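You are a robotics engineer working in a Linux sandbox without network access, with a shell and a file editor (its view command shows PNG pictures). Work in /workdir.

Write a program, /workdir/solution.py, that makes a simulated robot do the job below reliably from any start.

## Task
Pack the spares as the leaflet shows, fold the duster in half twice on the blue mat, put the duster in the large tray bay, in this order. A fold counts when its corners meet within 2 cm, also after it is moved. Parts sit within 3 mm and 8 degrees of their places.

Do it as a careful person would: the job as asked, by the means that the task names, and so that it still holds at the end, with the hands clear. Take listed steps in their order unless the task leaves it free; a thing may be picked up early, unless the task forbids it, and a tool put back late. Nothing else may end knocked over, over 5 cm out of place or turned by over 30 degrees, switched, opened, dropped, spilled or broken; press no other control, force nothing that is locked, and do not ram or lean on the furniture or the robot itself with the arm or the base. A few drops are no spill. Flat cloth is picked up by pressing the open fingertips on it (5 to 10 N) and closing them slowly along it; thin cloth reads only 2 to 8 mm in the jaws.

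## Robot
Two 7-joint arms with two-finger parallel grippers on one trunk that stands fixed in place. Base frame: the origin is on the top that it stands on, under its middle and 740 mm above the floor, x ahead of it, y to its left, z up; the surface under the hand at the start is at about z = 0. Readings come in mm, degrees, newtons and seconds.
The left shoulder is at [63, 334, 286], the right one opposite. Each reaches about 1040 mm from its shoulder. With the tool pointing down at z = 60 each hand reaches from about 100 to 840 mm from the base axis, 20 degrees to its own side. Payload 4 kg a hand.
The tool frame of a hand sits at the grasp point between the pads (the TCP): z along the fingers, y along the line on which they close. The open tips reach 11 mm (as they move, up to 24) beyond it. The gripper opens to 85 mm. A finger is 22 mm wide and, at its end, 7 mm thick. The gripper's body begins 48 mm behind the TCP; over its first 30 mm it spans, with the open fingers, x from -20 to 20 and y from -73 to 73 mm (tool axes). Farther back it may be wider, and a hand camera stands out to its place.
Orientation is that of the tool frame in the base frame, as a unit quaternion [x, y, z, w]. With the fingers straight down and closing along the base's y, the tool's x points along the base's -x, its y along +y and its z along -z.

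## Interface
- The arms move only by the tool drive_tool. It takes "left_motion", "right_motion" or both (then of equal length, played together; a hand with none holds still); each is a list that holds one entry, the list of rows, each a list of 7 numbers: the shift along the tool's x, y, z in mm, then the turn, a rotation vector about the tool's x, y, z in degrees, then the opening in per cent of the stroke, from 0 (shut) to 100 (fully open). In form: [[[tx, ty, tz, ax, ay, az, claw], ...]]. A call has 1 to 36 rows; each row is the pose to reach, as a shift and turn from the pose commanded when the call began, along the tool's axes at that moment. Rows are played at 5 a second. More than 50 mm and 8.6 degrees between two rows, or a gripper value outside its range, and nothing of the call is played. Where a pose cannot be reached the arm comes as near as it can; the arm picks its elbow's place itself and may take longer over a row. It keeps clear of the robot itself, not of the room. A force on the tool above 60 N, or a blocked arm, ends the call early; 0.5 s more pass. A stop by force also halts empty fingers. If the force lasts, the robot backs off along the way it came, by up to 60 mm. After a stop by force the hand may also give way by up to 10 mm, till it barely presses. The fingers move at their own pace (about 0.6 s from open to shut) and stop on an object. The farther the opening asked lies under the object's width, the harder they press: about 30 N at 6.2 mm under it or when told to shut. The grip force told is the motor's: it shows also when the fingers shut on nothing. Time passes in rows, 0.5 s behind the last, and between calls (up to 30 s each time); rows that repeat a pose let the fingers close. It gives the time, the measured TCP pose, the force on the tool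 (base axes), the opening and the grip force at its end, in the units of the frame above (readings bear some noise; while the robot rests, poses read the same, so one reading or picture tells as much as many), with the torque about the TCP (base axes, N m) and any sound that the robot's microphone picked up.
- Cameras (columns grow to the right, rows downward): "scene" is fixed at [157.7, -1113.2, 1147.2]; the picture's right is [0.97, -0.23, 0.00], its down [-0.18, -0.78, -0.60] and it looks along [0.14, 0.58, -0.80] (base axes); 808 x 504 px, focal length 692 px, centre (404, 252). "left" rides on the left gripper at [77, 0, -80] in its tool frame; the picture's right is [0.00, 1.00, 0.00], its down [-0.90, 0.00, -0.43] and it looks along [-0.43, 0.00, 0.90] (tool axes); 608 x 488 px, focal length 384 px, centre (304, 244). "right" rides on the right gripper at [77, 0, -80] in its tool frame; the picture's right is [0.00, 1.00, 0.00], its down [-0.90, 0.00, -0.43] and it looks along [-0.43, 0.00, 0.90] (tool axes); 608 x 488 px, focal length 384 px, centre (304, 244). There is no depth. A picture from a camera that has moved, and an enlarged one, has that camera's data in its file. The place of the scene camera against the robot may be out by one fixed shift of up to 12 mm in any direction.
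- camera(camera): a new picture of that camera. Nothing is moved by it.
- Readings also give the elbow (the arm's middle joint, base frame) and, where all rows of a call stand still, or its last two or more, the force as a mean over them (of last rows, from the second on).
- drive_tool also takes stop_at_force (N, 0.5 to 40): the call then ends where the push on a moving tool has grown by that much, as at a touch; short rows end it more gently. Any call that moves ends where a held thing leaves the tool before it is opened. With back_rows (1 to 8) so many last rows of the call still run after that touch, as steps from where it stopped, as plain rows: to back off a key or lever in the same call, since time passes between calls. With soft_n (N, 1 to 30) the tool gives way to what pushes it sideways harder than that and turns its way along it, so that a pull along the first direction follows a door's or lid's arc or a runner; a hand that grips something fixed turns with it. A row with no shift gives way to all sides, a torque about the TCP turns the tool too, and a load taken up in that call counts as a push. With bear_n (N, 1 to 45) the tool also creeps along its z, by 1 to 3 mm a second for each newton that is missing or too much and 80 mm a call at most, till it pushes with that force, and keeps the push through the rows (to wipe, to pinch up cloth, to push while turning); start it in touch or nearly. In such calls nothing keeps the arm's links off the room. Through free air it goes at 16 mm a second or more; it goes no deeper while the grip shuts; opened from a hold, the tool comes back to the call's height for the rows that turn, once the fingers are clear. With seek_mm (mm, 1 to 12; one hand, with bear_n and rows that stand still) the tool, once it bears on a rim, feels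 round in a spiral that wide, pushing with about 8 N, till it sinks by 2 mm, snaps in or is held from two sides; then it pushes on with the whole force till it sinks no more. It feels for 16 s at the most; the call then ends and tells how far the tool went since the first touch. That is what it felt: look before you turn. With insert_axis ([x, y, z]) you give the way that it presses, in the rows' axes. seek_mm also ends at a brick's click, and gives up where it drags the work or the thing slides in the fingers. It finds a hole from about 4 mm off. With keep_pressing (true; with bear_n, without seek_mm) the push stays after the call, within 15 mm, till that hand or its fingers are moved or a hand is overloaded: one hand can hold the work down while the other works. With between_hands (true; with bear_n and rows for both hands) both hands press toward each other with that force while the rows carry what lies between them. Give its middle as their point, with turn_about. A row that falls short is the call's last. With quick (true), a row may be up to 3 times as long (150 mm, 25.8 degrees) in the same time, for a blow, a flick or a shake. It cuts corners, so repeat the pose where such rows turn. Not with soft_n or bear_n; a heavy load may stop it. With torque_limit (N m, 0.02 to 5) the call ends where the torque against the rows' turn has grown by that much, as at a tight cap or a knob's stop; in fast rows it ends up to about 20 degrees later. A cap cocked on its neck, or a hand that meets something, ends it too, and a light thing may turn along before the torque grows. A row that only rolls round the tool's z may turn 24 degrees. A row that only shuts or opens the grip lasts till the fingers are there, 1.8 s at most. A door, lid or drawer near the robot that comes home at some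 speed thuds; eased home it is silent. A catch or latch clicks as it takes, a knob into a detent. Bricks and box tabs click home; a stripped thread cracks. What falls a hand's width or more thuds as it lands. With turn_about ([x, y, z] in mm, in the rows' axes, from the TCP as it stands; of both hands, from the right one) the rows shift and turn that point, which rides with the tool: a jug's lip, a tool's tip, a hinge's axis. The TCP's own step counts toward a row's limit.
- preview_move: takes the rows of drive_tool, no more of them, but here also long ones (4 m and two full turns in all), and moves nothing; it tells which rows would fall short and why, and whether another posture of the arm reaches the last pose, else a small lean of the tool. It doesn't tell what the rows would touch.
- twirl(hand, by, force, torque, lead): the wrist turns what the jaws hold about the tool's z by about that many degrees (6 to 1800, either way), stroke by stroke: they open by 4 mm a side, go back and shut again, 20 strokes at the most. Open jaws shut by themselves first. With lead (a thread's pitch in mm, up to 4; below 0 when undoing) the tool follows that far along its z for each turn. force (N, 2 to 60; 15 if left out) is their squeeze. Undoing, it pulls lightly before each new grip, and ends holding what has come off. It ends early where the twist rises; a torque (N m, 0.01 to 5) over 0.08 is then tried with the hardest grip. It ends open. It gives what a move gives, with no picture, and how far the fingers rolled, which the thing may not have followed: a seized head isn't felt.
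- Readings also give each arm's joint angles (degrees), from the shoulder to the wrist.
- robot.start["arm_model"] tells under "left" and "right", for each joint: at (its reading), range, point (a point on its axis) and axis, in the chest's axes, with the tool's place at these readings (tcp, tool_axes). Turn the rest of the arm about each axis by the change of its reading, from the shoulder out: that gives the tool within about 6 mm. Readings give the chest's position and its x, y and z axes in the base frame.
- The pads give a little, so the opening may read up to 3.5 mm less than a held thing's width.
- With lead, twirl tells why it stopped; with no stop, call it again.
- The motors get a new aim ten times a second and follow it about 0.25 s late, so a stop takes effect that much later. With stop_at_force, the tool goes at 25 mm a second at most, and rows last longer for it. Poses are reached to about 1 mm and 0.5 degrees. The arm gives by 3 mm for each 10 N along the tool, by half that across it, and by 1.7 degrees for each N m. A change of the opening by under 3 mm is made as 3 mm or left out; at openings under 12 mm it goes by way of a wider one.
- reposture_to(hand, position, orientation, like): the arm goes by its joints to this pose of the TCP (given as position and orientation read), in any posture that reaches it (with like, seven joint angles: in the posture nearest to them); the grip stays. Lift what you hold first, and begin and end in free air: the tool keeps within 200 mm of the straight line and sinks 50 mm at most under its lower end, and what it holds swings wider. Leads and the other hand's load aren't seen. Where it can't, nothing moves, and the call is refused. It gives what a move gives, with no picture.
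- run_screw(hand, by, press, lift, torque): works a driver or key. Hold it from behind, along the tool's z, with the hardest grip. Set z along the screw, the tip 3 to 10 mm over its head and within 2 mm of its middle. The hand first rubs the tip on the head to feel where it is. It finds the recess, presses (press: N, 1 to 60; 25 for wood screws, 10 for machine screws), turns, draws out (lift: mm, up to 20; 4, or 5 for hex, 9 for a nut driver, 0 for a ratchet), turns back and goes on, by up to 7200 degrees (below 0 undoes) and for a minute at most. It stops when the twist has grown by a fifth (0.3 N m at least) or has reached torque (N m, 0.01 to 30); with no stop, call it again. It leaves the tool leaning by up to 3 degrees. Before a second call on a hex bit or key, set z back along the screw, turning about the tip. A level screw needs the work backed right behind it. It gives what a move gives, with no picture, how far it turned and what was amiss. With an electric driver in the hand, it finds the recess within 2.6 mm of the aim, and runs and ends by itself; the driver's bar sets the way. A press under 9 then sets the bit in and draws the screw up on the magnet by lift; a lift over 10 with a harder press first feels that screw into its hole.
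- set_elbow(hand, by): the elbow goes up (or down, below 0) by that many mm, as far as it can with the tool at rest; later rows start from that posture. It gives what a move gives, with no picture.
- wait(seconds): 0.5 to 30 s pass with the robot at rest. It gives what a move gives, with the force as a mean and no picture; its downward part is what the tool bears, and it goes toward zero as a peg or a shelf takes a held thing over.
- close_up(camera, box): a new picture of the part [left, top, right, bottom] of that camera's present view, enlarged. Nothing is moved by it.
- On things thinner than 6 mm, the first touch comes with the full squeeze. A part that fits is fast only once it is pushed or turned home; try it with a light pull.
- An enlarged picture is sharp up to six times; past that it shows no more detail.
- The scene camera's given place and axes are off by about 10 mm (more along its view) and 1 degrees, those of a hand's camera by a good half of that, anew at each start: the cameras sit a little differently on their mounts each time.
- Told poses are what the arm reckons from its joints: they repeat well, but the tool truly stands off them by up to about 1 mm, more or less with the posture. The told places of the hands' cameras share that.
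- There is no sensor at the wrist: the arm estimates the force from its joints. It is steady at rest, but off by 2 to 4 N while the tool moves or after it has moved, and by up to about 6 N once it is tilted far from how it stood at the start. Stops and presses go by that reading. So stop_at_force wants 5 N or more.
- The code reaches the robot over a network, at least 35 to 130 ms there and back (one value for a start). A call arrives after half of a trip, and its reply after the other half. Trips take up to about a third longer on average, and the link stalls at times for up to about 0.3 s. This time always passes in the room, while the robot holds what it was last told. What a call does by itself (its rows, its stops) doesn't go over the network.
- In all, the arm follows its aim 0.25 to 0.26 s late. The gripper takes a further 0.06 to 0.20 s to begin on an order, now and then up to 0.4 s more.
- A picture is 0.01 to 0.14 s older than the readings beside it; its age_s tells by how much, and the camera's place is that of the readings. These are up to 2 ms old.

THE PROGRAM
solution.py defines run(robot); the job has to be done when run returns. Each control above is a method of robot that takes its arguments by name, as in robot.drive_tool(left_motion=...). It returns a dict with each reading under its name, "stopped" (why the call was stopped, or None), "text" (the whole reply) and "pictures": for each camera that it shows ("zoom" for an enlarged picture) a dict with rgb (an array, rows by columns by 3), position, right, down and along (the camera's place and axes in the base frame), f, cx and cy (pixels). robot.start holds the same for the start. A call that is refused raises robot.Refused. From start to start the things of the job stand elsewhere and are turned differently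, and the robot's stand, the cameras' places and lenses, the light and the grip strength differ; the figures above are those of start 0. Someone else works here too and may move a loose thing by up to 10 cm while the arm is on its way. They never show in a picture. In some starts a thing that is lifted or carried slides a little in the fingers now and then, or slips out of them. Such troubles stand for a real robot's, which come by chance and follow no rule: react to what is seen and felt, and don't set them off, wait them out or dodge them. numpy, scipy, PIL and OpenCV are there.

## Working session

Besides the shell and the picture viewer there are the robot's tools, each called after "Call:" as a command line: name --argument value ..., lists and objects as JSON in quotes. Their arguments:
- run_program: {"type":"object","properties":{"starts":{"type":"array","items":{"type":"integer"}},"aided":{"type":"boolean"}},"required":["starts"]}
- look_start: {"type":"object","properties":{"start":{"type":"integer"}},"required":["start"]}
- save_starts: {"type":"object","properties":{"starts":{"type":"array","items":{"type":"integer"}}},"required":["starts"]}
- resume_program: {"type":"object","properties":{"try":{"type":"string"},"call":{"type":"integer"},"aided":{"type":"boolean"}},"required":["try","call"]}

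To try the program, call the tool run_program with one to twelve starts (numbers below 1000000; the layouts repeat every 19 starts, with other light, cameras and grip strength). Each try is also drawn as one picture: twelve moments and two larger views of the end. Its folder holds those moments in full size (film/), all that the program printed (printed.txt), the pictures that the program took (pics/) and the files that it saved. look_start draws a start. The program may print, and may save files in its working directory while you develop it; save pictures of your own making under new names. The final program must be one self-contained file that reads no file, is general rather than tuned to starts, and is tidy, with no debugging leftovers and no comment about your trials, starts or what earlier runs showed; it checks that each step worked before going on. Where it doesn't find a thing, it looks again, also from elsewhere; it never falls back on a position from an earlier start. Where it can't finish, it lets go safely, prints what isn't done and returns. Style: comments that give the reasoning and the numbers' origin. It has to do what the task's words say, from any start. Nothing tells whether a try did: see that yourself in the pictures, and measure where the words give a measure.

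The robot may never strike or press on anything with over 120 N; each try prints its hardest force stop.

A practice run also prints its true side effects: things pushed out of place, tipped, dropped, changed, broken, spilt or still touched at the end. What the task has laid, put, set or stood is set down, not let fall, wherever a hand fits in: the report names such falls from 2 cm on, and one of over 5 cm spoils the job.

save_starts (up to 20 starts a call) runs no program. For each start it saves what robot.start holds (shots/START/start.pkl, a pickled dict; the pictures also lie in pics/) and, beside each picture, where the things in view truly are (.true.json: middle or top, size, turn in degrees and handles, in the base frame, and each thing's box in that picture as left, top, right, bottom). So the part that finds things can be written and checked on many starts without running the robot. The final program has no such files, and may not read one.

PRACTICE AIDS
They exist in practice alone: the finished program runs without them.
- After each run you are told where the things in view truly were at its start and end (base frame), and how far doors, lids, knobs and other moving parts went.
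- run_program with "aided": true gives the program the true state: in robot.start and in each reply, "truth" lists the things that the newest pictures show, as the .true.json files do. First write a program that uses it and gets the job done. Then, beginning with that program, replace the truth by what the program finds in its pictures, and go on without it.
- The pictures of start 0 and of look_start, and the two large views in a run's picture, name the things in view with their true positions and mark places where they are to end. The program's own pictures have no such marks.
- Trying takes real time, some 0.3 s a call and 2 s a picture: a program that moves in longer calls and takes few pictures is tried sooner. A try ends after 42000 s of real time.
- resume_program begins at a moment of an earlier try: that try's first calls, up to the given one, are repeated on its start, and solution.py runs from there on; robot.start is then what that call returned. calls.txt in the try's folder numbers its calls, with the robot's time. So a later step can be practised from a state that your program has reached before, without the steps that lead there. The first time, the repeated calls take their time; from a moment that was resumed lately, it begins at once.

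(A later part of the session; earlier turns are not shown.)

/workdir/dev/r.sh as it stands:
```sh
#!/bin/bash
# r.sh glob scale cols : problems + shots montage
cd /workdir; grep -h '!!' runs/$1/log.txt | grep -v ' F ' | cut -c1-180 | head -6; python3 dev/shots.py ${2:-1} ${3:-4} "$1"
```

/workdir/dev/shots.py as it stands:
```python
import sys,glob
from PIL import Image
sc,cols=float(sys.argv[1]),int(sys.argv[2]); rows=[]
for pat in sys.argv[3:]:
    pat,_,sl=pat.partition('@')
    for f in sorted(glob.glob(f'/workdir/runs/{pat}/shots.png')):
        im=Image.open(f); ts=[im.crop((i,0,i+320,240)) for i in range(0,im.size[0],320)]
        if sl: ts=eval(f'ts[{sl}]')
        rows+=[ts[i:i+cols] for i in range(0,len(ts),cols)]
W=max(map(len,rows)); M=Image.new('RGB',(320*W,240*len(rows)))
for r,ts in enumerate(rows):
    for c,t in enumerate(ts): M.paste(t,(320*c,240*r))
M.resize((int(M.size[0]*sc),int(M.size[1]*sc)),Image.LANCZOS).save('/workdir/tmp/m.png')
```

Call:
resume_program --try "057_start0" --call 164 --aided true

```text
start 0: the program ran to its end; ended at 438 s after 106 calls; force stops 0; side effects: none; picture: runs/061_start0/film.png
truly, at the start (base frame, mm): spares tray middle [389.0, -438.0, 12.0], turned -45.0 degrees; red wire nozzle middle [608.0, -462.0, 23.0], turned -26.0 degrees; yellow wire nozzle middle [434.0, -600.0, 23.0], turned -18.0 degrees; green wire nozzle middle [576.0, -572.0, 23.0], turned -57.0 degrees; spare sensor middle [660.0, -409.0, 23.0], turned -68.0 degrees; oil dropper middle [600.0, -630.0, 37.0], turned -82.0 degrees; grease pot middle [521.0, -691.0, 16.0], turned -14.0 degrees; test wire spool middle [541.0, -516.0, 17.0], turned -57.0 degrees; fuse pack middle [497.0, -552.0, 16.0], turned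 -34.0 degrees; duster middle [184.0, -192.0, 23.0], its own corners [[86.0, -217.0, 16.0], [173.0, -241.0, 5.0], [193.0, -240.0, 18.0], [220.0, -118.0, 4.0]], 24% lying open; blue mat top [159.0, -202.0, 3.0], turned -45.0 degrees; large tray bay top [344.0, -483.0, 4.0], turned -45.0 degrees; leaflet middle [567.0, -94.0, 133.0], turned -63.0 degrees
truly, at the end (base frame, mm): spares tray middle [389.0, -438.0, 12.0], turned -45.0 degrees; red wire nozzle middle [608.0, -462.0, 23.0], turned -26.0 degrees; yellow wire nozzle middle [434.0, -600.0, 23.0], turned -18.0 degrees; green wire nozzle middle [576.0, -572.0, 23.0], turned -57.0 degrees; spare sensor middle [660.0, -409.0, 23.0], turned -68.0 degrees; oil dropper middle [600.0, -630.0, 37.0], turned -82.0 degrees; grease pot middle [521.0, -691.0, 16.0], turned -14.0 degrees; test wire spool middle [541.0, -516.0, 17.0], turned -57.0 degrees; fuse pack middle [497.0, -552.0, 16.0], turned -34.0 degrees; duster middle [280.0, -206.0, 10.0], its own corners [[312.0, -192.0, 4.0], [343.0, -201.0, 11.0], [354.0, -183.0, 4.0], [371.0, -190.0, 7.0]], 25% lying open; blue mat top [159.0, -202.0, 3.0], turned -45.0 degrees; large tray bay top [344.0, -483.0, 4.0], turned -45.0 degrees; leaflet middle [567.0, -94.0, 133.0], turned -63.0 degrees
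158,129,4 139,133,7 164,140,6 152,140,12 |26
36.0 27.9 36.1; 24.0 29.7 23.2; 16.0 30.2 13.2; 0 30.6 5.9; 0 57.3 3.9; 154,128,4 119,118,32 121,138,45 119,138,60 |67
154,128,4 134,129,9 152,147,11 142,147,18 |26
36.0 28.1 34.4; 24.0 28.9 23.2; 16.0 29.3 13.7; 0 29.6 7.6; 0 55.8 5.9; 108,127,30 109,130,52 109,140,43 108,145,72 |46
108,118,6 142,130,4 156,150,4 144,155,16 |58
36.0 27.5 36.4; 24.0 28.6 22.7; 16.0 29.0 14.3; 0 28.7 6.7; 0 51.9 5.3; 100,113,17 108,130,45 104,145,27 109,151,64 |61
101,116,4 129,132,11 125,152,4 142,159,7 |59
```

```bash
bash /workdir/dev/r.sh '061*' 1 5
```

```text
(no output)
```

View /workdir/tmp/m.png

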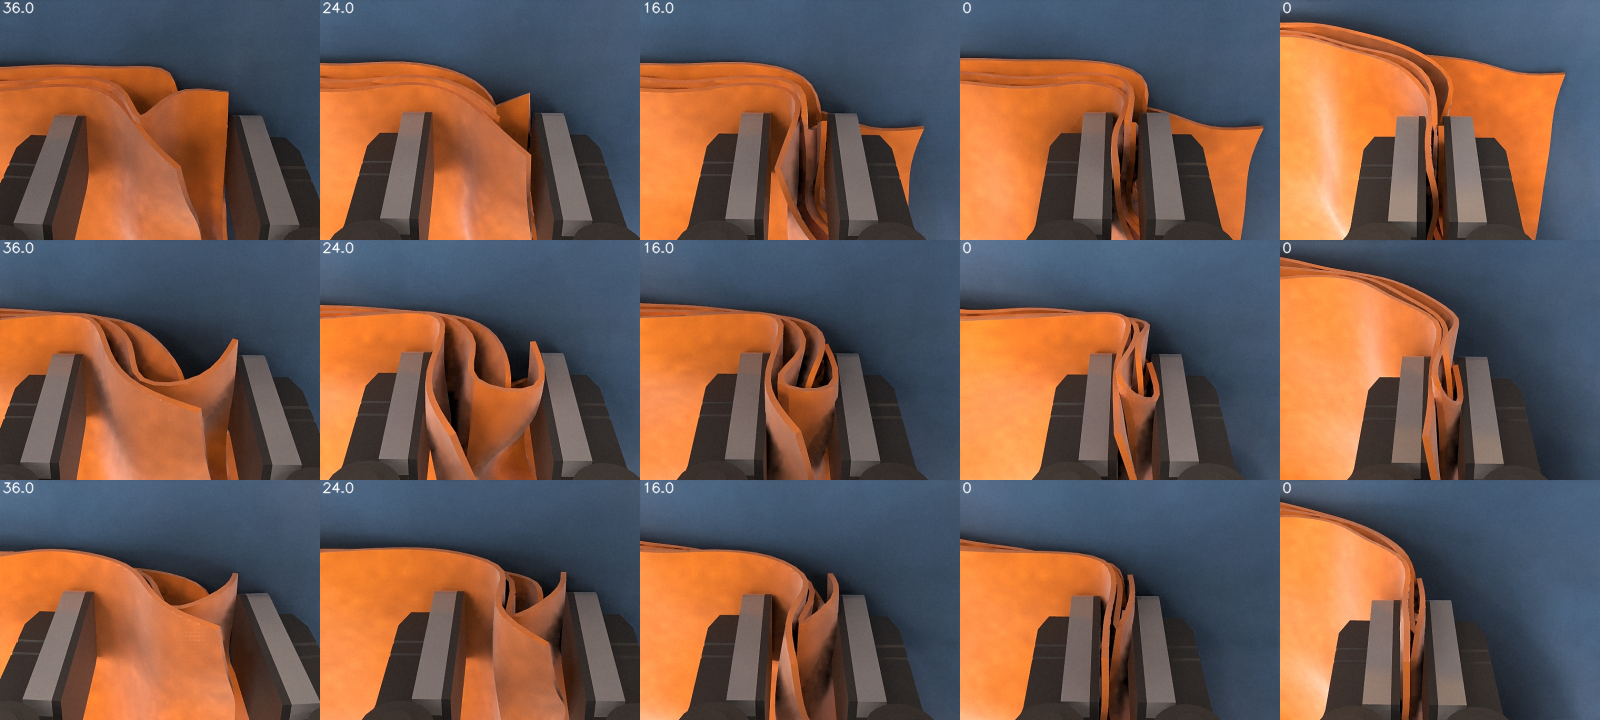

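```bash
cd /workdir && cat dev/src/g_fold.py
```

```text
# --------------------------------------------------------------------------- the duster

CLOTH_TOP = MAT_TOP + 2.0
# Mat coordinates that leave room for both hands between the trunk, the right arm's foot, the leaflet and the tray.
RIGHT_HEM, NEAR_HEM, FAR_HEM = 160.0, -65.0, 205.0
PINCH = 45.0    # opening from which flat cloth is gathered
INSET = 18.0    # from a corner to the middle of the fingers that hold it
ABREAST, WIDEST = 195.0, 285.0   # least and greatest distance of the hands side by side


class Folder:
    """Spreads the duster, folds it and lays it in the bay."""

    def __init__(self, bench):
        self.bench, self.arms, self.mat = bench, bench.arms, bench.mat
        self.yaw = self.mat.yaw + 180   # jaws across the line between the hands, cameras toward the tray
        self.sure = []                  # places known to be the cloth's own corners
        self.used = []                  # places where it was last held
        self.drawn = None               # the way that it was last drawn over the mat

    # ---- looking

    def view_of(self, hand, place, height):
        """The outline from right above `place`. The camera is tipped so that it shows above the fingers."""
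        pose = Pose.looking(at_height(place, 0) - self.mat.u * height * np.tan(np.radians(13)),
                            height / np.cos(np.radians(13)), self.yaw, 13)
        return Outline(self.bench.look(hand, pose), CLOTH_TOP)

    def survey(self, height=540.0, place=None):
        """The whole outline, wherever the duster has got to."""
        mat = self.mat
        place = mat(0, 70) if place is None else place
        self.bench.park("right")
        for hand, place in (("left", place), ("left", mat(-120, 120)), ("right", mat(300, 0)), ("left", mat(20, 250))):
            if hand == "right":
                self.bench.park("left")
            outline = self.view_of(hand, place, height)
            if outline.area and not outline.whole and np.hypot(*(outline.middle - place)[:2]) > 40:
                outline = self.view_of(hand, outline.middle, 560)
            if outline.area:
                return outline
            self.bench.park(hand)
        raise Trouble("the duster was not found")

    # ---- taking hold

    def reach(self, hand, tips, yaw, gap=0.0, way=None):
        """The pose with the fingertips at `tips`, leaning toward `way` as much as the arm needs. By
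        default that is along the fingers' width, so that both of them touch."""
        if way is None:
            way = heading(yaw) * np.sign(heading(yaw) @ (SHOULDER[hand] - tips))
        pose = Pose.of_tips(tips, yaw, 0 * UP, gap)
        for _ in range(3):
            pose = Pose.of_tips(tips, yaw, Pose(pose.place, yaw).eased(hand, way).lean, gap)
        return pose

    def strain(self, hand, grip):
        """How awkward a grip is, from 0 on; infinite if the hand would be too near the tray or the leaflet."""
        u, v = self.mat.local(grip.place)
        lean = np.linalg.norm(grip.lean)
        clear = u < 188 and v < (220 if u > -20 else 300) and lean < 36 and np.hypot(*grip.place[:2]) > 80
        return lean / 100 + max(abs(grip.yaw - 110) - 60, 0) / 200 if clear else np.inf

    def corner_grip(self, hand, outline, corner, toward):
        """Jaws across the hem that runs from this corner toward the other hand, the outer finger off the cloth."""
        hem = unit(sum(corner.edges)) if corner.angle < 60 else max(corner.edges, key=lambda edge: edge @ toward)
        hem = hem if hem @ toward > 0.7 else toward
        frame = Frame(corner.place, bearing(hem))
        along, across = frame.local(outline.points).T
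        under = across[(abs(along - INSET) < 8) & (abs(across) < 45)]
        side = np.sign(frame.v @ (outline.middle - corner.place))
        # 6 mm inside the hem; a tip that is narrower than the jaws is taken by its middle.
        if len(under) == 0:
            offset = 0.0
        elif np.ptp(under) > 6 and (abs(along - INSET)[abs(across) < 45] < 2).sum() > 5 and np.ptp(under) < 34:
            offset = (under.max() + under.min()) / 2
        else:
            offset = side * (np.percentile(side * under, 15) + 6)
        yaw = bearing(hem if hand == "left" else -hem) + 180
        return self.reach(hand, frame(INSET, offset, CLOTH_TOP), 135 + wrap(yaw - 135), PINCH)

    def holding(self, *hands):
        return all(self.arms.width(hand) > 1.0 for hand in hands)   # empty jaws read 0

    def pinch(self, grips, push=0 * UP):
        """Press the open fingertips on the cloth and shut them slowly. With `push` the hand travels that
        way as it shuts, so that one finger stays where it is and the other shoves the hem up to it."""
        arms = self.arms
        if not arms.go(**{hand: grip.shifted(85 * UP) for hand, grip in grips.items()}):
            return False
        arms.go(15.0, **{hand: grip.shifted(18 * UP) for hand, grip in grips.items()})
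        for hand in grips:
            for _ in range(2):
                if arms.force(hand)[2] < 3.5:
                    arms.touch(hand, arms.aim[hand].place[2] - grips[hand].place[2] + 9)
        wide = max(grip.gap for grip in grips.values())
        # Under 12 mm each step would go by way of a wider opening, so the last stretch is one step.
        gaps = [wide, wide, *np.arange(wide - 4, 12.5, -4), 0, 0, 0]
        arms.play({hand: [arms.aim[hand].shifted(push * (wide - max(gap, 8)) / 2).but(gap=gap) for gap in gaps]
                   for hand in grips}, bear_n=7)
        log("  pinched", *[(h[0], round(arms.measured(h).place[2]), arms.width(h)) for h in grips])
        return self.holding(*grips)

    def let_go(self, *hands, gap=36.0):
        self.arms.jaws(3, **{hand: gap for hand in hands})
        self.arms.lift(130, *hands, step=15.0)

    def ready(self):
        """Poses from which the hands can get to any grips side by side."""
        return {"left": Pose(self.mat(-80, 100, 220), self.yaw), "right": Pose(self.mat(160, 100, 220), self.yaw)}

    def abreast(self, us, path):
        """Poses that take the fingertips of the hands, each at its u, along a path of (v, z)."""
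        return {hand: [self.reach(hand, self.mat(u, v, z), self.yaw, way=-self.mat.v) for v, z in path] for hand, u in us.items()}

    def track(self, us, path, step=20.0):
        return self.arms.go(step, -self.mat.v, **self.abreast(us, path))

    def raising(self, grips, us, z):
        """Poses from two grips up to the height z over the mat's middle. The hands swing round each
        other, since on straight lines they could come too close."""
        starts = {hand: grip.shifted(60 * UP).but(gap=0.0) for hand, grip in grips.items()}
        ends = self.abreast(us, [(100, z)])
        rows = {hand: [starts[hand]] for hand in HANDS}
        for t in (0.25, 0.5, 0.75, 1.0):
            left, right = (starts[hand].toward(ends[hand][0], t) for hand in HANDS)
            line = right.place - left.place
            apart = unit(line) * max(us["right"] - us["left"] - np.linalg.norm(line), 0) / 2
            rows["left"].append(left.shifted(-apart).eased("left"))
            rows["right"].append(right.shifted(apart).eased("right"))
        return rows

    @staticmethod
    def stations(grips, beyond):
        """The hands' u that keep their distance, with `beyond` mm of cloth outside the right one."""
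        span = min(np.hypot(*(grips["right"].place - grips["left"].place)[:2]), WIDEST)
        return {"left": RIGHT_HEM - beyond - span, "right": RIGHT_HEM - beyond}

    # ---- spreading

    def rate(self, corner):
        def among(places):
            return any(np.hypot(*(corner.place - p)[:2]) < 35 for p in places)
        return corner.clean + 0.2 * (corner.angle < 100) + 0.4 * among(self.sure) - 0.3 * among(self.used)

    def best_pair(self, outline):
        """The two places most likely to be the ends of one hem, and the grips for them; None if there are none."""
        plans = []
        for left, right in outline.pairs():
            span = np.linalg.norm(right.place - left.place)
            toward = unit(right.place - left.place)
            # The arms can cross only a little. Two doubled corners would just keep the folds between them.
            if span > ABREAST + 2 * INSET and toward[1] < 0.5 and max(left.clean, right.clean) > 0.55:
                grips = {"left": self.corner_grip("left", outline, left, toward),
                         "right": self.corner_grip("right", outline, right, -toward)}
                merit = self.rate(left) + self.rate(right) - sum(self.strain(*g) for g in grips.items())
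                merit += (span < DUSTER + 15) * (0.3 + 0.5 * outline.straight(left.place, right.place))
                plans.append((merit, (left, right), grips))
        for merit, pair, grips in sorted((p for p in plans if p[0] > -np.inf), key=lambda plan: -plan[0])[:8]:
            up = self.raising(grips, self.stations(grips, INSET + pair[1].short), 290)
            if self.arms.can({hand: [self.ready()[hand], grip.shifted(85 * UP), grip] + up[hand] for hand, grip in grips.items()}):
                log(" pair", merit, *[c.clean for c in pair], *[c.short for c in pair], *[self.mat.local(g.place) for g in grips.values()],
                    *[round(g.yaw) for g in grips.values()], np.linalg.norm(grips["right"].lean))
                return pair, grips
            log(" cannot", merit, *[self.mat.local(g.place) for g in grips.values()])
        return None

    def lay_out(self, beyond, onward, stretch):
        """Hang the duster from both hands and lay it out toward the far (1) or near (-1) side of the mat."""
        mat, arms = self.mat, self.arms
        us = self.stations(arms.aim, beyond)
        arms.go(25.0, **self.raising(arms.aim, us, 290))
        room = us["left"] - (us["right"] - WIDEST)
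        if stretch and room > 15 and self.holding(*HANDS):
            # A stop at 5 N comes some 15 mm after the cloth is taut, as the arms give.
            arms.go(5.0, left=arms.aim["left"].shifted(-room * mat.u), stop_at_force=5)
            us["left"] = min(us["left"], mat.local(arms.aim["left"].place)[0] + 15)
            log("  taut", us["right"] - us["left"], arms.now["stopped"] and "stop", arms.force("left") @ mat.u)
        first, last = (NEAR_HEM - 10, FAR_HEM - 15) if onward > 0 else (FAR_HEM, NEAR_HEM + 15)
        self.track(us, [(first, 290), (first, 262)], 25.0)
        # If a hand loses the cloth the call ends; the other still has to lay it down.
        for _ in HANDS:
            if self.track(us, [(last - 70 * onward, 70), (last, 12)], 15.0):
                break
        log("  held", arms.width("left"), arms.width("right"))
        self.let_go(*HANDS)
        self.used = [mat(us["left"] - INSET, last + 15 * onward), mat(RIGHT_HEM, last + 15 * onward)]
        self.drawn = onward * mat.v

    def hang_out(self, outline, pair, grips):
        left, right = (corner.place for corner in pair)
        # It leaves the jaws cleanly only if it trails on the side where it lay when they took it. That
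        # matters once it is nearly flat; till then it is laid outward, where its next corners are best reached.
        beyond = np.cross(right - left, outline.middle - left)[2] > 0
        onward = -1 if beyond and outline.area > 0.7 * DUSTER ** 2 and min(c.clean for c in pair) > 0.6 else 1
        self.arms.go(**self.ready())
        self.sure, self.used = [], [left, right]
        if self.pinch(grips):
            self.lay_out(INSET + pair[1].short, onward, stretch=not outline.straight(left, right))
        else:
            self.let_go(*HANDS)

    def drag_out(self, outline):
        """Begin afresh: hang the duster from one hand by its top layer and draw it out along the mat. What
        trails farthest is a corner. Hung from that as well, it shows the next corner along a hem."""
        mat, arms = self.mat, self.arms
        plans = []
        for corner in outline.corners():
            inward = unit(sum(corner.edges))
            for hand in HANDS:
                grip = self.reach(hand, corner.place + 40 * inward, 135 + wrap(bearing(inward) - 45, 180), PINCH)
                plans.append((self.rate(corner) - self.strain(hand, grip) - (hand == "right"), hand, grip, corner))
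        for _, hand, grip, corner in sorted(plans, key=lambda plan: -plan[0]):
            self.bench.park("left" if hand == "right" else "right")
            if arms.can({hand: [grip.shifted(85 * UP), grip]}):
                break
        log(" drag", hand, mat.local(grip.place), grip.yaw)
        self.sure, self.used = [], [corner.place]
        if self.pinch({hand: grip}):
            start, end = (mat(150, 40, 400), mat(-140, 180, 40)) if hand == "left" else (mat(-90, 130, 400), mat(150, 110, 40))
            arms.lift(250, hand, step=25.0)
            arms.go(25.0, **{hand: Pose(start, self.yaw)})
            arms.go(20.0, **{hand: Pose(end, self.yaw)})
            self.used, self.drawn = [], unit(at_height(end - start, 0))
            if hand == "left" and self.holding(hand):
                outline = self.view_tail()
                tail = min(outline.corners() if outline.area else [], key=lambda c: c.place @ self.drawn, default=None)
                if tail is not None:
                    grip = self.corner_grip("right", outline, tail, unit(at_height(end - tail.place, 0)))
                    log(" tail", mat.local(grip.place), grip.yaw, np.linalg.norm(grip.lean))
                    if self.strain("right", grip) < np.inf and arms.can({"right": [grip.shifted(85 * UP), grip]}):
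                        if self.pinch({"right": grip}):
                            self.lay_out(INSET, 1, stretch=True)
                            self.sure = self.used[1:]
                            return
                        self.let_go("right")
        self.let_go(hand)

    def view_tail(self):
        return Outline(self.bench.look("right", Pose.looking(self.mat(20, 100), 420, self.yaw, 20)), CLOTH_TOP)

    def lies_flat(self, outline):
        quad = outline.quad(self.mat.yaw)
        short, bulge = outline.misfit(quad)
        log(" flat?", outline.area / DUSTER ** 2, lengths(quad), short, bulge, outline.flat.sum() / outline.area)
        return quad if outline.whole and np.all(abs(lengths(quad) - DUSTER) < 12) and short.max() < 12 and bulge < 14 else None

    def spread(self):
        """Lay the duster out again and again, each time by its best corners, until it lies flat. Gives its corners."""
        best, stale = 0.0, 0
        for _ in range(ROUNDS):
            outline = self.survey()
            if (quad := self.lies_flat(outline)) is not None:
                return quad
            if self.drawn is not None:   # what trails farthest lies farthest from the hands, and of a square that is a corner
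                self.sure.append(outline.points[np.argmin(outline.points @ self.drawn)])
                self.drawn = None
            open_part = outline.area / DUSTER ** 2
            best, stale = (open_part, 0) if open_part > min(best + 0.08, 0.8) else (best, stale + 1)
            if stale < 2 and (plan := self.best_pair(outline)) is not None:
                self.hang_out(outline, *plan)
            else:
                self.drag_out(outline)
                best, stale = 0.0, 0
        raise Trouble("the duster could not be spread flat")

    # ---- folding

    def fold_once(self, quad):
        """Lift it by its midline, so that both halves hang equally long, and lay them toward the near side."""
        left, right = (quad[1] + quad[2]) / 2, (quad[0] + quad[3]) / 2
        along = unit(right - left)
        yaw = 135 + wrap(bearing(along) + 45)
        grips = {"left": self.reach("left", left + 35 * along, yaw, PINCH), "right": self.reach("right", right - 35 * along, yaw, PINCH)}
        self.arms.go(**self.ready())
        if self.pinch(grips):
            us = self.stations(self.arms.aim, 45)
            self.arms.go(15.0, **self.raising(self.arms.aim, us, 166))
            self.track(us, [(200, 166)])
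            self.track(us, [(180, 136), (140, 101), (100, 61), (60, 26), (20, 12)], 12.0)
            log("  held", self.arms.width("left"), self.arms.width("right"))
        self.let_go(*HANDS, gap=34.0)

    def shove(self, hem, inward, yaw, inside, roll):
        """Take all layers at a hem with the right hand. A pinch would gather only the top one; here the outer
        finger, which the roll sets lower, shoves their edges up to the inner one, `inside` from the hem."""
        self.bench.park("left")
        return self.pinch({"right": Pose.of_tips(hem + (inside - 25) * inward, 135 + wrap(yaw - 135), roll * inward, 50.0)}, push=inward)

    def fold_twice(self, quad):
        """Turn the left end over onto the right one like a page."""
        arms = self.arms
        # Nearer to the open hems than to the fold, as those are what must meet.
        start, end = (0.58 * far + 0.42 * near for far, near in ((quad[1], quad[2]), (quad[0], quad[3])))
        along = unit(end - start)
        if not self.shove(start, along, bearing(along) + 270, 40, 6):
            return self.let_go("right")
        held, hinge = arms.aim["right"], at_height((start + end) / 2, 0)
        radius = (hinge - held.place) @ along
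        # The fingers lean over with the page, so that the hem flops outward when they open.
        arms.go(12.0, right=[Pose.of_tips(hinge - (radius - 2 * t) * np.cos(np.pi * t) * along
                                          + (8 + 10 * t + (radius - 12) * np.sin(np.pi * t)) * UP, held.yaw, -35 * t * along, 0.0)
                             for t in np.linspace(0, 1, 9)[1:]])
        log("  held", arms.width("right"))
        arms.jaws(2, right=22.0)
        out = arms.aim["right"].but(lean=-10 * along)
        arms.go(6.0, right=[out.shifted(30 * along + 4 * UP), out.shifted(40 * along + 60 * UP)])
        arms.lift(HOVER, "right")

    def put_away(self, quad):
        """Take it near its four corners, so that they can't part, and lay it in the bay away from the mat."""
        arms, tray = self.arms, self.bench.tray
        along = unit(quad[0] - quad[1])
        inward = np.cross(along, UP)
        if not self.shove(quad[0] - 41 * along, inward, bearing(along) + 180, 38, 9):
            return self.let_go("right")
        held = arms.aim["right"].but(lean=0 * UP)
        arms.go(15.0, right=[held.shifted(d * inward + z * UP) for d, z in ((5, 40), (35, 100), (35, 170))])
        v = BAY_CENTRE[1] - 25   # the grip is that far off the middle of the folded duster
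        arms.go(20.0, right=[Pose(tray(u, w, 200), tray.yaw + yaw) for u, w, yaw in ((-70, 10, 135), (-40, v, 90), (-85, v, 90))])
        arms.go(12.0, -tray.u, right=[Pose(tray(u, v, z), tray.yaw + 90) for u, z in ((-80, 150), (-55, 125), (-10, 90), (25, 55), (45, 35))])
        log("  held", arms.width("right"))
        self.let_go("right", gap=30.0)

    def measure(self, hand, place):
        self.bench.park("left" if hand == "right" else "right")
        outline = self.view_of(hand, place, 400 if hand == "left" else 300)
        quad = outline.quad(self.mat.yaw)
        log(" measure", lengths(quad), *outline.misfit(quad), outline.whole, show=True)
        return quad

    def fold_and_stow(self):
        self.fold_once(self.spread())
        self.fold_twice(self.measure("left", self.mat(15, 70)))
        self.put_away(self.measure("left", self.mat(70, 70)))
        self.measure("right", self.bench.tray(*BAY_CENTRE))


ROUNDS = 7
```

```bash
cd /workdir && cat dev/src/a_head.py dev/src/c_move.py dev/src/z_run.py
```

```text
"""Pack the spares, fold the duster twice on the mat and lay it in the large tray bay.

Lengths are in mm and angles in degrees. Sizes of the things are their catalogue sizes;
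where the things stand is always read from the pictures of the two hand cameras.
"""
import cv2
import numpy as np
from scipy import ndimage
from scipy.optimize import least_squares
from scipy.spatial.transform import Rotation

HANDS = ("left", "right")
UP = np.array([0.0, 0.0, 1.0])
STROKE = 85.0                              # full opening of the jaws
CAMERA_AT = np.array([77.0, 0.0, -80.0])   # hand camera in the tool frame
CAMERA_TILT = 25.5                         # its axis against the tool's: asin(0.43)
WRIST = 310.0                              # TCP to the centre of the wrist
SHOULDER = {"left": np.array([63.0, 334, 286]), "right": np.array([63.0, -334, 286])}
FOLDED_ARM = 262.0                         # least shoulder-to-wrist span the elbow allows

# The tray in its own frame: u along the rows of holders, v from the bay to the holders.
TRAY_HALF = (113.0, 165.0)
TRAY_FLOOR, TRAY_RIM = 4.0, 24.0
BAY_CENTRE = (0.0, -64.0)
DIVIDER = 31.0                             # v of the wall between the bay and the holders
RING_TOP, RING_WALL = 20.0, 3.0
MAT_HALF, MAT_TOP = 190.0, 3.0
DUSTER = 270.0                             # side of the open duster


class Spare:
    """A part. `bands` are its stretches as (colour, width, (from height, to height)), the telling one
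    first; `tips` is the height above its foot at which the fingertips hold it; `seat` is its holder
    in the tray frame and `holder` that holder's colour."""

    def __init__(self, name, size, height, bands, tips, seat, holder):
        self.name, self.size, self.height, self.bands = name, size, height, bands
        self.tips, self.seat, self.holder = tips, seat, holder
        self.colour, _, self.band = bands[0]
        self.boxy = size[0] != size[1]
        self.two_headed = bands[0][0] == bands[-1][0]   # both ends look alike from afar
        self.radius = np.hypot(*size) / 2 if self.boxy else size[0] / 2
        self.play = 1.0 if self.boxy else 1.5     # between it and its holder, each side
        self.skin, self.normals, self.paint = self.sample()
        self.colours = np.array([colour for colour, _, _ in bands])[self.paint]

    def sample(self):
        """Some 300 evenly spread points of the surface, with their normals and their band's number."""
        x, y, z = grid = np.mgrid[-20:20, -20:20, -2:66] + 0.5
        solid = np.zeros(x.shape, int)
        for k, (_, width, (low, high)) in enumerate(self.bands):
            across = (abs(x) < width / 2) & (abs(y) < self.size[1] / 2) if self.boxy else np.hypot(x, y) < width / 2
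            solid[across & (low < z) & (z < high)] = k + 1
        slope = -np.array(np.gradient(ndimage.gaussian_filter(np.float32(solid > 0), 1.0)))
        shell = np.flatnonzero((solid > 0) & ~ndimage.binary_erosion(solid > 0))
        chosen = np.random.default_rng(0).permutation(shell)[:300]
        normals = slope.reshape(3, -1).T[chosen]
        normals /= np.linalg.norm(normals, axis=1, keepdims=True) + 1e-9
        return grid.reshape(3, -1).T[chosen] + normals / 2, normals, solid.ravel()[chosen] - 1


def nozzle(colour, u):
    return Spare(colour + " nozzle", (18, 18), 46, ((colour, 18, (13, 31)), ("amber", 18, (0, 13))), 19, (u, 65), colour)


# In the order of the leaflet's steps 2 to 7, each with the holder that the leaflet shows.
SPARES = (
    Spare("oil dropper", (30, 30), 74, (("amber", 30, (1, 47)), ("amber", 23, (47, 52)), ("plain", 16, (52, 64))),
          26, (-81, 129), "amber"),
    Spare("grease pot", (36, 36), 32, (("blue", 36, (24, 32)), ("plain", 34, (0, 24))), 20, (-27, 129), "blue"),
    Spare("test wire spool", (33, 33), 34, (("black", 33, (32, 34)), ("copper", 30, (2, 32)), ("black", 33, (0, 2))),
          20, (27, 129), "brown"),
    Spare("fuse pack", (36, 22), 32, (("plain", 36, (0, 32)),), 19, (81, 129), "bright"),
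    Spare("spare sensor", (22, 22), 46, (("black", 22, (36, 46)), ("plain", 21, (0, 36))), 22, (81, 65), "black"),
    nozzle("green", 27), nozzle("yellow", -27), nozzle("red", -81),
)
RINGED = tuple(s for s in SPARES if s.holder in ("amber", "blue", "green", "yellow", "red"))   # these mark the tray


class Trouble(Exception):
    """A step that could not be finished."""


def heading(angle):
    a = np.radians(angle)
    return np.array([np.cos(a), np.sin(a), 0.0])


def bearing(d):
    return np.degrees(np.arctan2(d[1], d[0]))


def wrap(angle, period=360.0):
    return (angle + period / 2) % period - period / 2


def unit(d):
    return d / max(np.linalg.norm(d), 1e-9)


def at_height(p, z):
    return np.array([p[0], p[1], z], float)


class Frame:
    """A place and a turn on the table; calling it maps (u, v, z) to the base frame."""

    def __init__(self, centre, yaw):
        self.centre, self.yaw = at_height(centre, 0), float(yaw)
        self.u, self.v = heading(yaw), heading(yaw + 90)

    def __call__(self, u, v, z=0.0):
        u, v, z = (np.asarray(x, float)[..., None] for x in (u, v, z))
        return self.centre + u * self.u + v * self.v + z * UP

    def local(self, p):
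        d = np.asarray(p, float)[..., :2] - self.centre[:2]
        return np.stack([d @ self.u[:2], d @ self.v[:2]], -1)


# --------------------------------------------------------------------------- motion

def tip_length(gap):
    """How far the fingertips stand beyond the TCP: the linkage draws them back as the jaws open."""
    return float(np.interp(gap, (0, 20, 45, 60, STROKE), (24, 24, 21.5, 18, 11)))


class Pose:
    """A TCP pose. At yaw 0 the jaws close along the base's y, and the camera is always on the side
    yaw + 180. `lean` is a level vector: where the fingers point, and by how many degrees off plumb.
    The wrists can turn from yaw -30 to 300, so yaws are never wrapped."""

    def __init__(self, place, yaw, lean=np.zeros(3), gap=None):
        self.place, self.yaw, self.lean, self.gap = np.array(place, float), yaw, np.array(lean, float), gap

    @property
    def turn(self):
        tip = Rotation.from_rotvec(np.cross(self.lean, UP), degrees=True)
        return tip * Rotation.from_euler("z", self.yaw, degrees=True) * Rotation.from_quat([0, 1, 0, 0])

    def but(self, **changes):
        return Pose(**{**vars(self), **changes})

    def shifted(self, d):
        return self.but(place=self.place + d)

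    def toward(self, other, t):
        mix = [a + t * (b - a) for a, b in zip((self.place, self.yaw, self.lean), (other.place, other.yaw, other.lean))]
        return Pose(*mix, other.gap)

    def eased(self, hand, way=None):
        """Near its own foot the arm can't hold the tool plumb, as the elbow folds only so far. Lean the
        fingers toward `way` (by default toward the foot) until the wrist is far enough out."""
        way = unit(at_height(SHOULDER[hand] - self.place, 0)) if way is None else way
        for extra in np.arange(0, 45, 0.5):
            pose = self.but(lean=self.lean + extra * way)
            if np.linalg.norm(pose.place - pose.turn.apply(WRIST * UP) - SHOULDER[hand]) >= FOLDED_ARM:
                break
        return pose

    @staticmethod
    def of_tips(tips, yaw, lean, gap):
        """The pose that has the middle between the fingertips at `tips`."""
        pose = Pose(tips, yaw, lean, gap)
        return pose.shifted(-pose.turn.apply(tip_length(gap) * UP))

    @staticmethod
    def looking(target, distance, yaw, slant=0.0, gap=0.0):
        """The pose whose camera looks at `target`, `slant` degrees off straight down."""
        pose = Pose(target, yaw, (CAMERA_TILT - slant) * heading(yaw + 180), gap)
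        axis = np.array([-np.sin(np.radians(CAMERA_TILT)), 0, np.cos(np.radians(CAMERA_TILT))])
        return pose.shifted(-pose.turn.apply(distance * axis + CAMERA_AT))


class Arms:
    """Absolute moves on top of drive_tool, whose rows count from the pose last commanded."""

    def __init__(self, robot):
        self.robot, self.now = robot, robot.start
        self.aim, self.unsure = {}, set()
        for hand in HANDS:
            self.aim[hand] = self.measured(hand, 0.0).but(gap=min(self.width(hand), STROKE))

    def measured(self, hand, near=None):
        turn = Rotation.from_quat(self.now[hand + "_orientation"])
        axis = turn.apply(UP)
        lean = unit(at_height(axis, 0)) * np.degrees(np.arccos(np.clip(-axis[2], -1, 1)))
        yaw = bearing((Rotation.from_rotvec(np.cross(UP, lean), degrees=True) * turn).apply([-1, 0, 0]))
        near = self.aim[hand].yaw if near is None else near
        gap = self.aim[hand].gap if hand in self.aim else None
        return Pose(self.now[hand + "_position"], near + wrap(yaw - near), lean, gap)

    def width(self, hand):
        return self.now[hand + "_gripper_width"]

    def force(self, hand):
        return np.array(self.now[hand + "_contact_force"], float)

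    def motions(self, rows):
        """{hand: [Pose, ...]} as the robot takes it: along the tool's axes, from the pose last commanded."""
        motions = {}
        for hand, poses in rows.items():
            back = self.aim[hand].turn.inv()
            motions[hand + "_motion"] = [[
                [*back.apply(p.place - self.aim[hand].place).tolist(),
                 *(back * p.turn).as_rotvec(degrees=True).tolist(),
                 float(np.clip((p.gap or 0) / STROKE * 100, 0, 100))] for p in poses]]
        return motions

    def can(self, rows):
        """Whether the arms could pass through {hand: [Pose, ...]}, by the robot's own reckoning."""
        return "fall short" not in self.robot.preview_move(**self.motions(rows))["text"]

    def play(self, rows, **options):
        """Drive through {hand: [Pose, ...]}. True if every row was played and reached."""
        for first in range(0, len(next(iter(rows.values()))), 36):
            chunk = {hand: poses[first:first + 36] for hand, poses in rows.items()}
            self.now = self.robot.drive_tool(**self.motions(chunk), **options)
            done = not self.now["stopped"]
            for hand, poses in chunk.items():
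                self.aim[hand] = poses[-1]
                there = self.measured(hand)
                off = np.linalg.norm(there.place - poses[-1].place)
                twist = np.degrees((there.turn.inv() * poses[-1].turn).magnitude())
                loaded = np.linalg.norm(self.force(hand)) > 5
                # After a stop or a press the robot's aim is only roughly known, and a loaded arm gives:
                # take the reading for it, and once more when the hand is next in free air.
                if self.now["stopped"] or "bear_n" in options or off > 8 or twist > 3:
                    self.aim[hand] = there
                    self.unsure.add(hand)
                    done = done and ("bear_n" in options or (off < 15 and twist < 5))
                elif not loaded and (hand in self.unsure or off > 2.5 or twist > 1):
                    self.aim[hand] = there
                    self.unsure.discard(hand)
            if not done:
                return False
        return True

    def go(self, step=45.0, ease=None, **ways):
        """Straight lines through the waypoints given as left= and right=, `step` mm a row. Other
        keywords go to drive_tool. A waypoint without a gap keeps the jaws as they are."""
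        options = {k: ways.pop(k) for k in list(ways) if k not in HANDS}
        ways = {hand: way if isinstance(way, list) else [way] for hand, way in ways.items()}
        rows = {hand: [self.aim[hand]] for hand in ways}
        for goals in zip(*ways.values()):
            legs = {}
            for hand, goal in zip(ways, goals):
                start = rows[hand][-1]
                legs[hand] = start, goal.but(gap=start.gap if goal.gap is None else goal.gap).eased(hand, ease)
            # A row may turn by 8.6 degrees; 6.5 leaves room for the easing on the way.
            count = int(np.ceil(max(max(np.linalg.norm(a.place - b.place) / step,
                                        (abs(a.yaw - b.yaw) + np.linalg.norm(a.lean - b.lean)) / 6.5, 0.1)
                                    for a, b in legs.values())))
            while True:
                new = {hand: [a] + [a.toward(b, k / count).eased(hand, ease) for k in range(1, count + 1)]
                       for hand, (a, b) in legs.items()}
                jerk = max((p.turn.inv() * q.turn).magnitude() for r in new.values() for p, q in zip(r, r[1:]))
                if np.degrees(jerk) < 8.3 or count > 100:
                    break
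                count += 1 + count // 4
            for hand in ways:
                rows[hand] += new[hand][1:]
        return self.play({hand: r[1:] for hand, r in rows.items()}, **options)

    def settle(self, hand, pose):
        """Go there and take out what the joints' friction leaves over, about a millimetre."""
        self.go(30.0, **{hand: pose})
        for _ in range(2):
            there = self.measured(hand)
            if np.linalg.norm((there.place - pose.place)[:2]) < 0.4:
                break
            self.aim[hand] = there
            self.go(**{hand: pose})

    def jaws(self, steps=1, **gaps):
        self.play({hand: [self.aim[hand].but(gap=self.aim[hand].gap + (gap - self.aim[hand].gap) * k / steps)
                          for k in range(1, steps + 1)] for hand, gap in gaps.items()})

    def lift(self, z, *hands, step=30.0):
        """Straight up to that height, for those of the hands that are lower."""
        ways = {h: self.aim[h].but(place=at_height(self.aim[h].place, z)) for h in hands if self.aim[h].place[2] < z}
        return self.go(step, **ways) if ways else True

    def touch(self, hand, depth, force=5.0):
        """Sink by `depth` at most, until something is felt. True if it was."""
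        self.go(3.0, stop_at_force=force, **{hand: self.aim[hand].shifted(-depth * UP)})
        return "force" in (self.now["stopped"] or "")


def log(*words, show=False):
    pass


def run(robot):
    bench = Bench(robot)
    bench.get_bearings()
    Packer(bench).pack_all()
```

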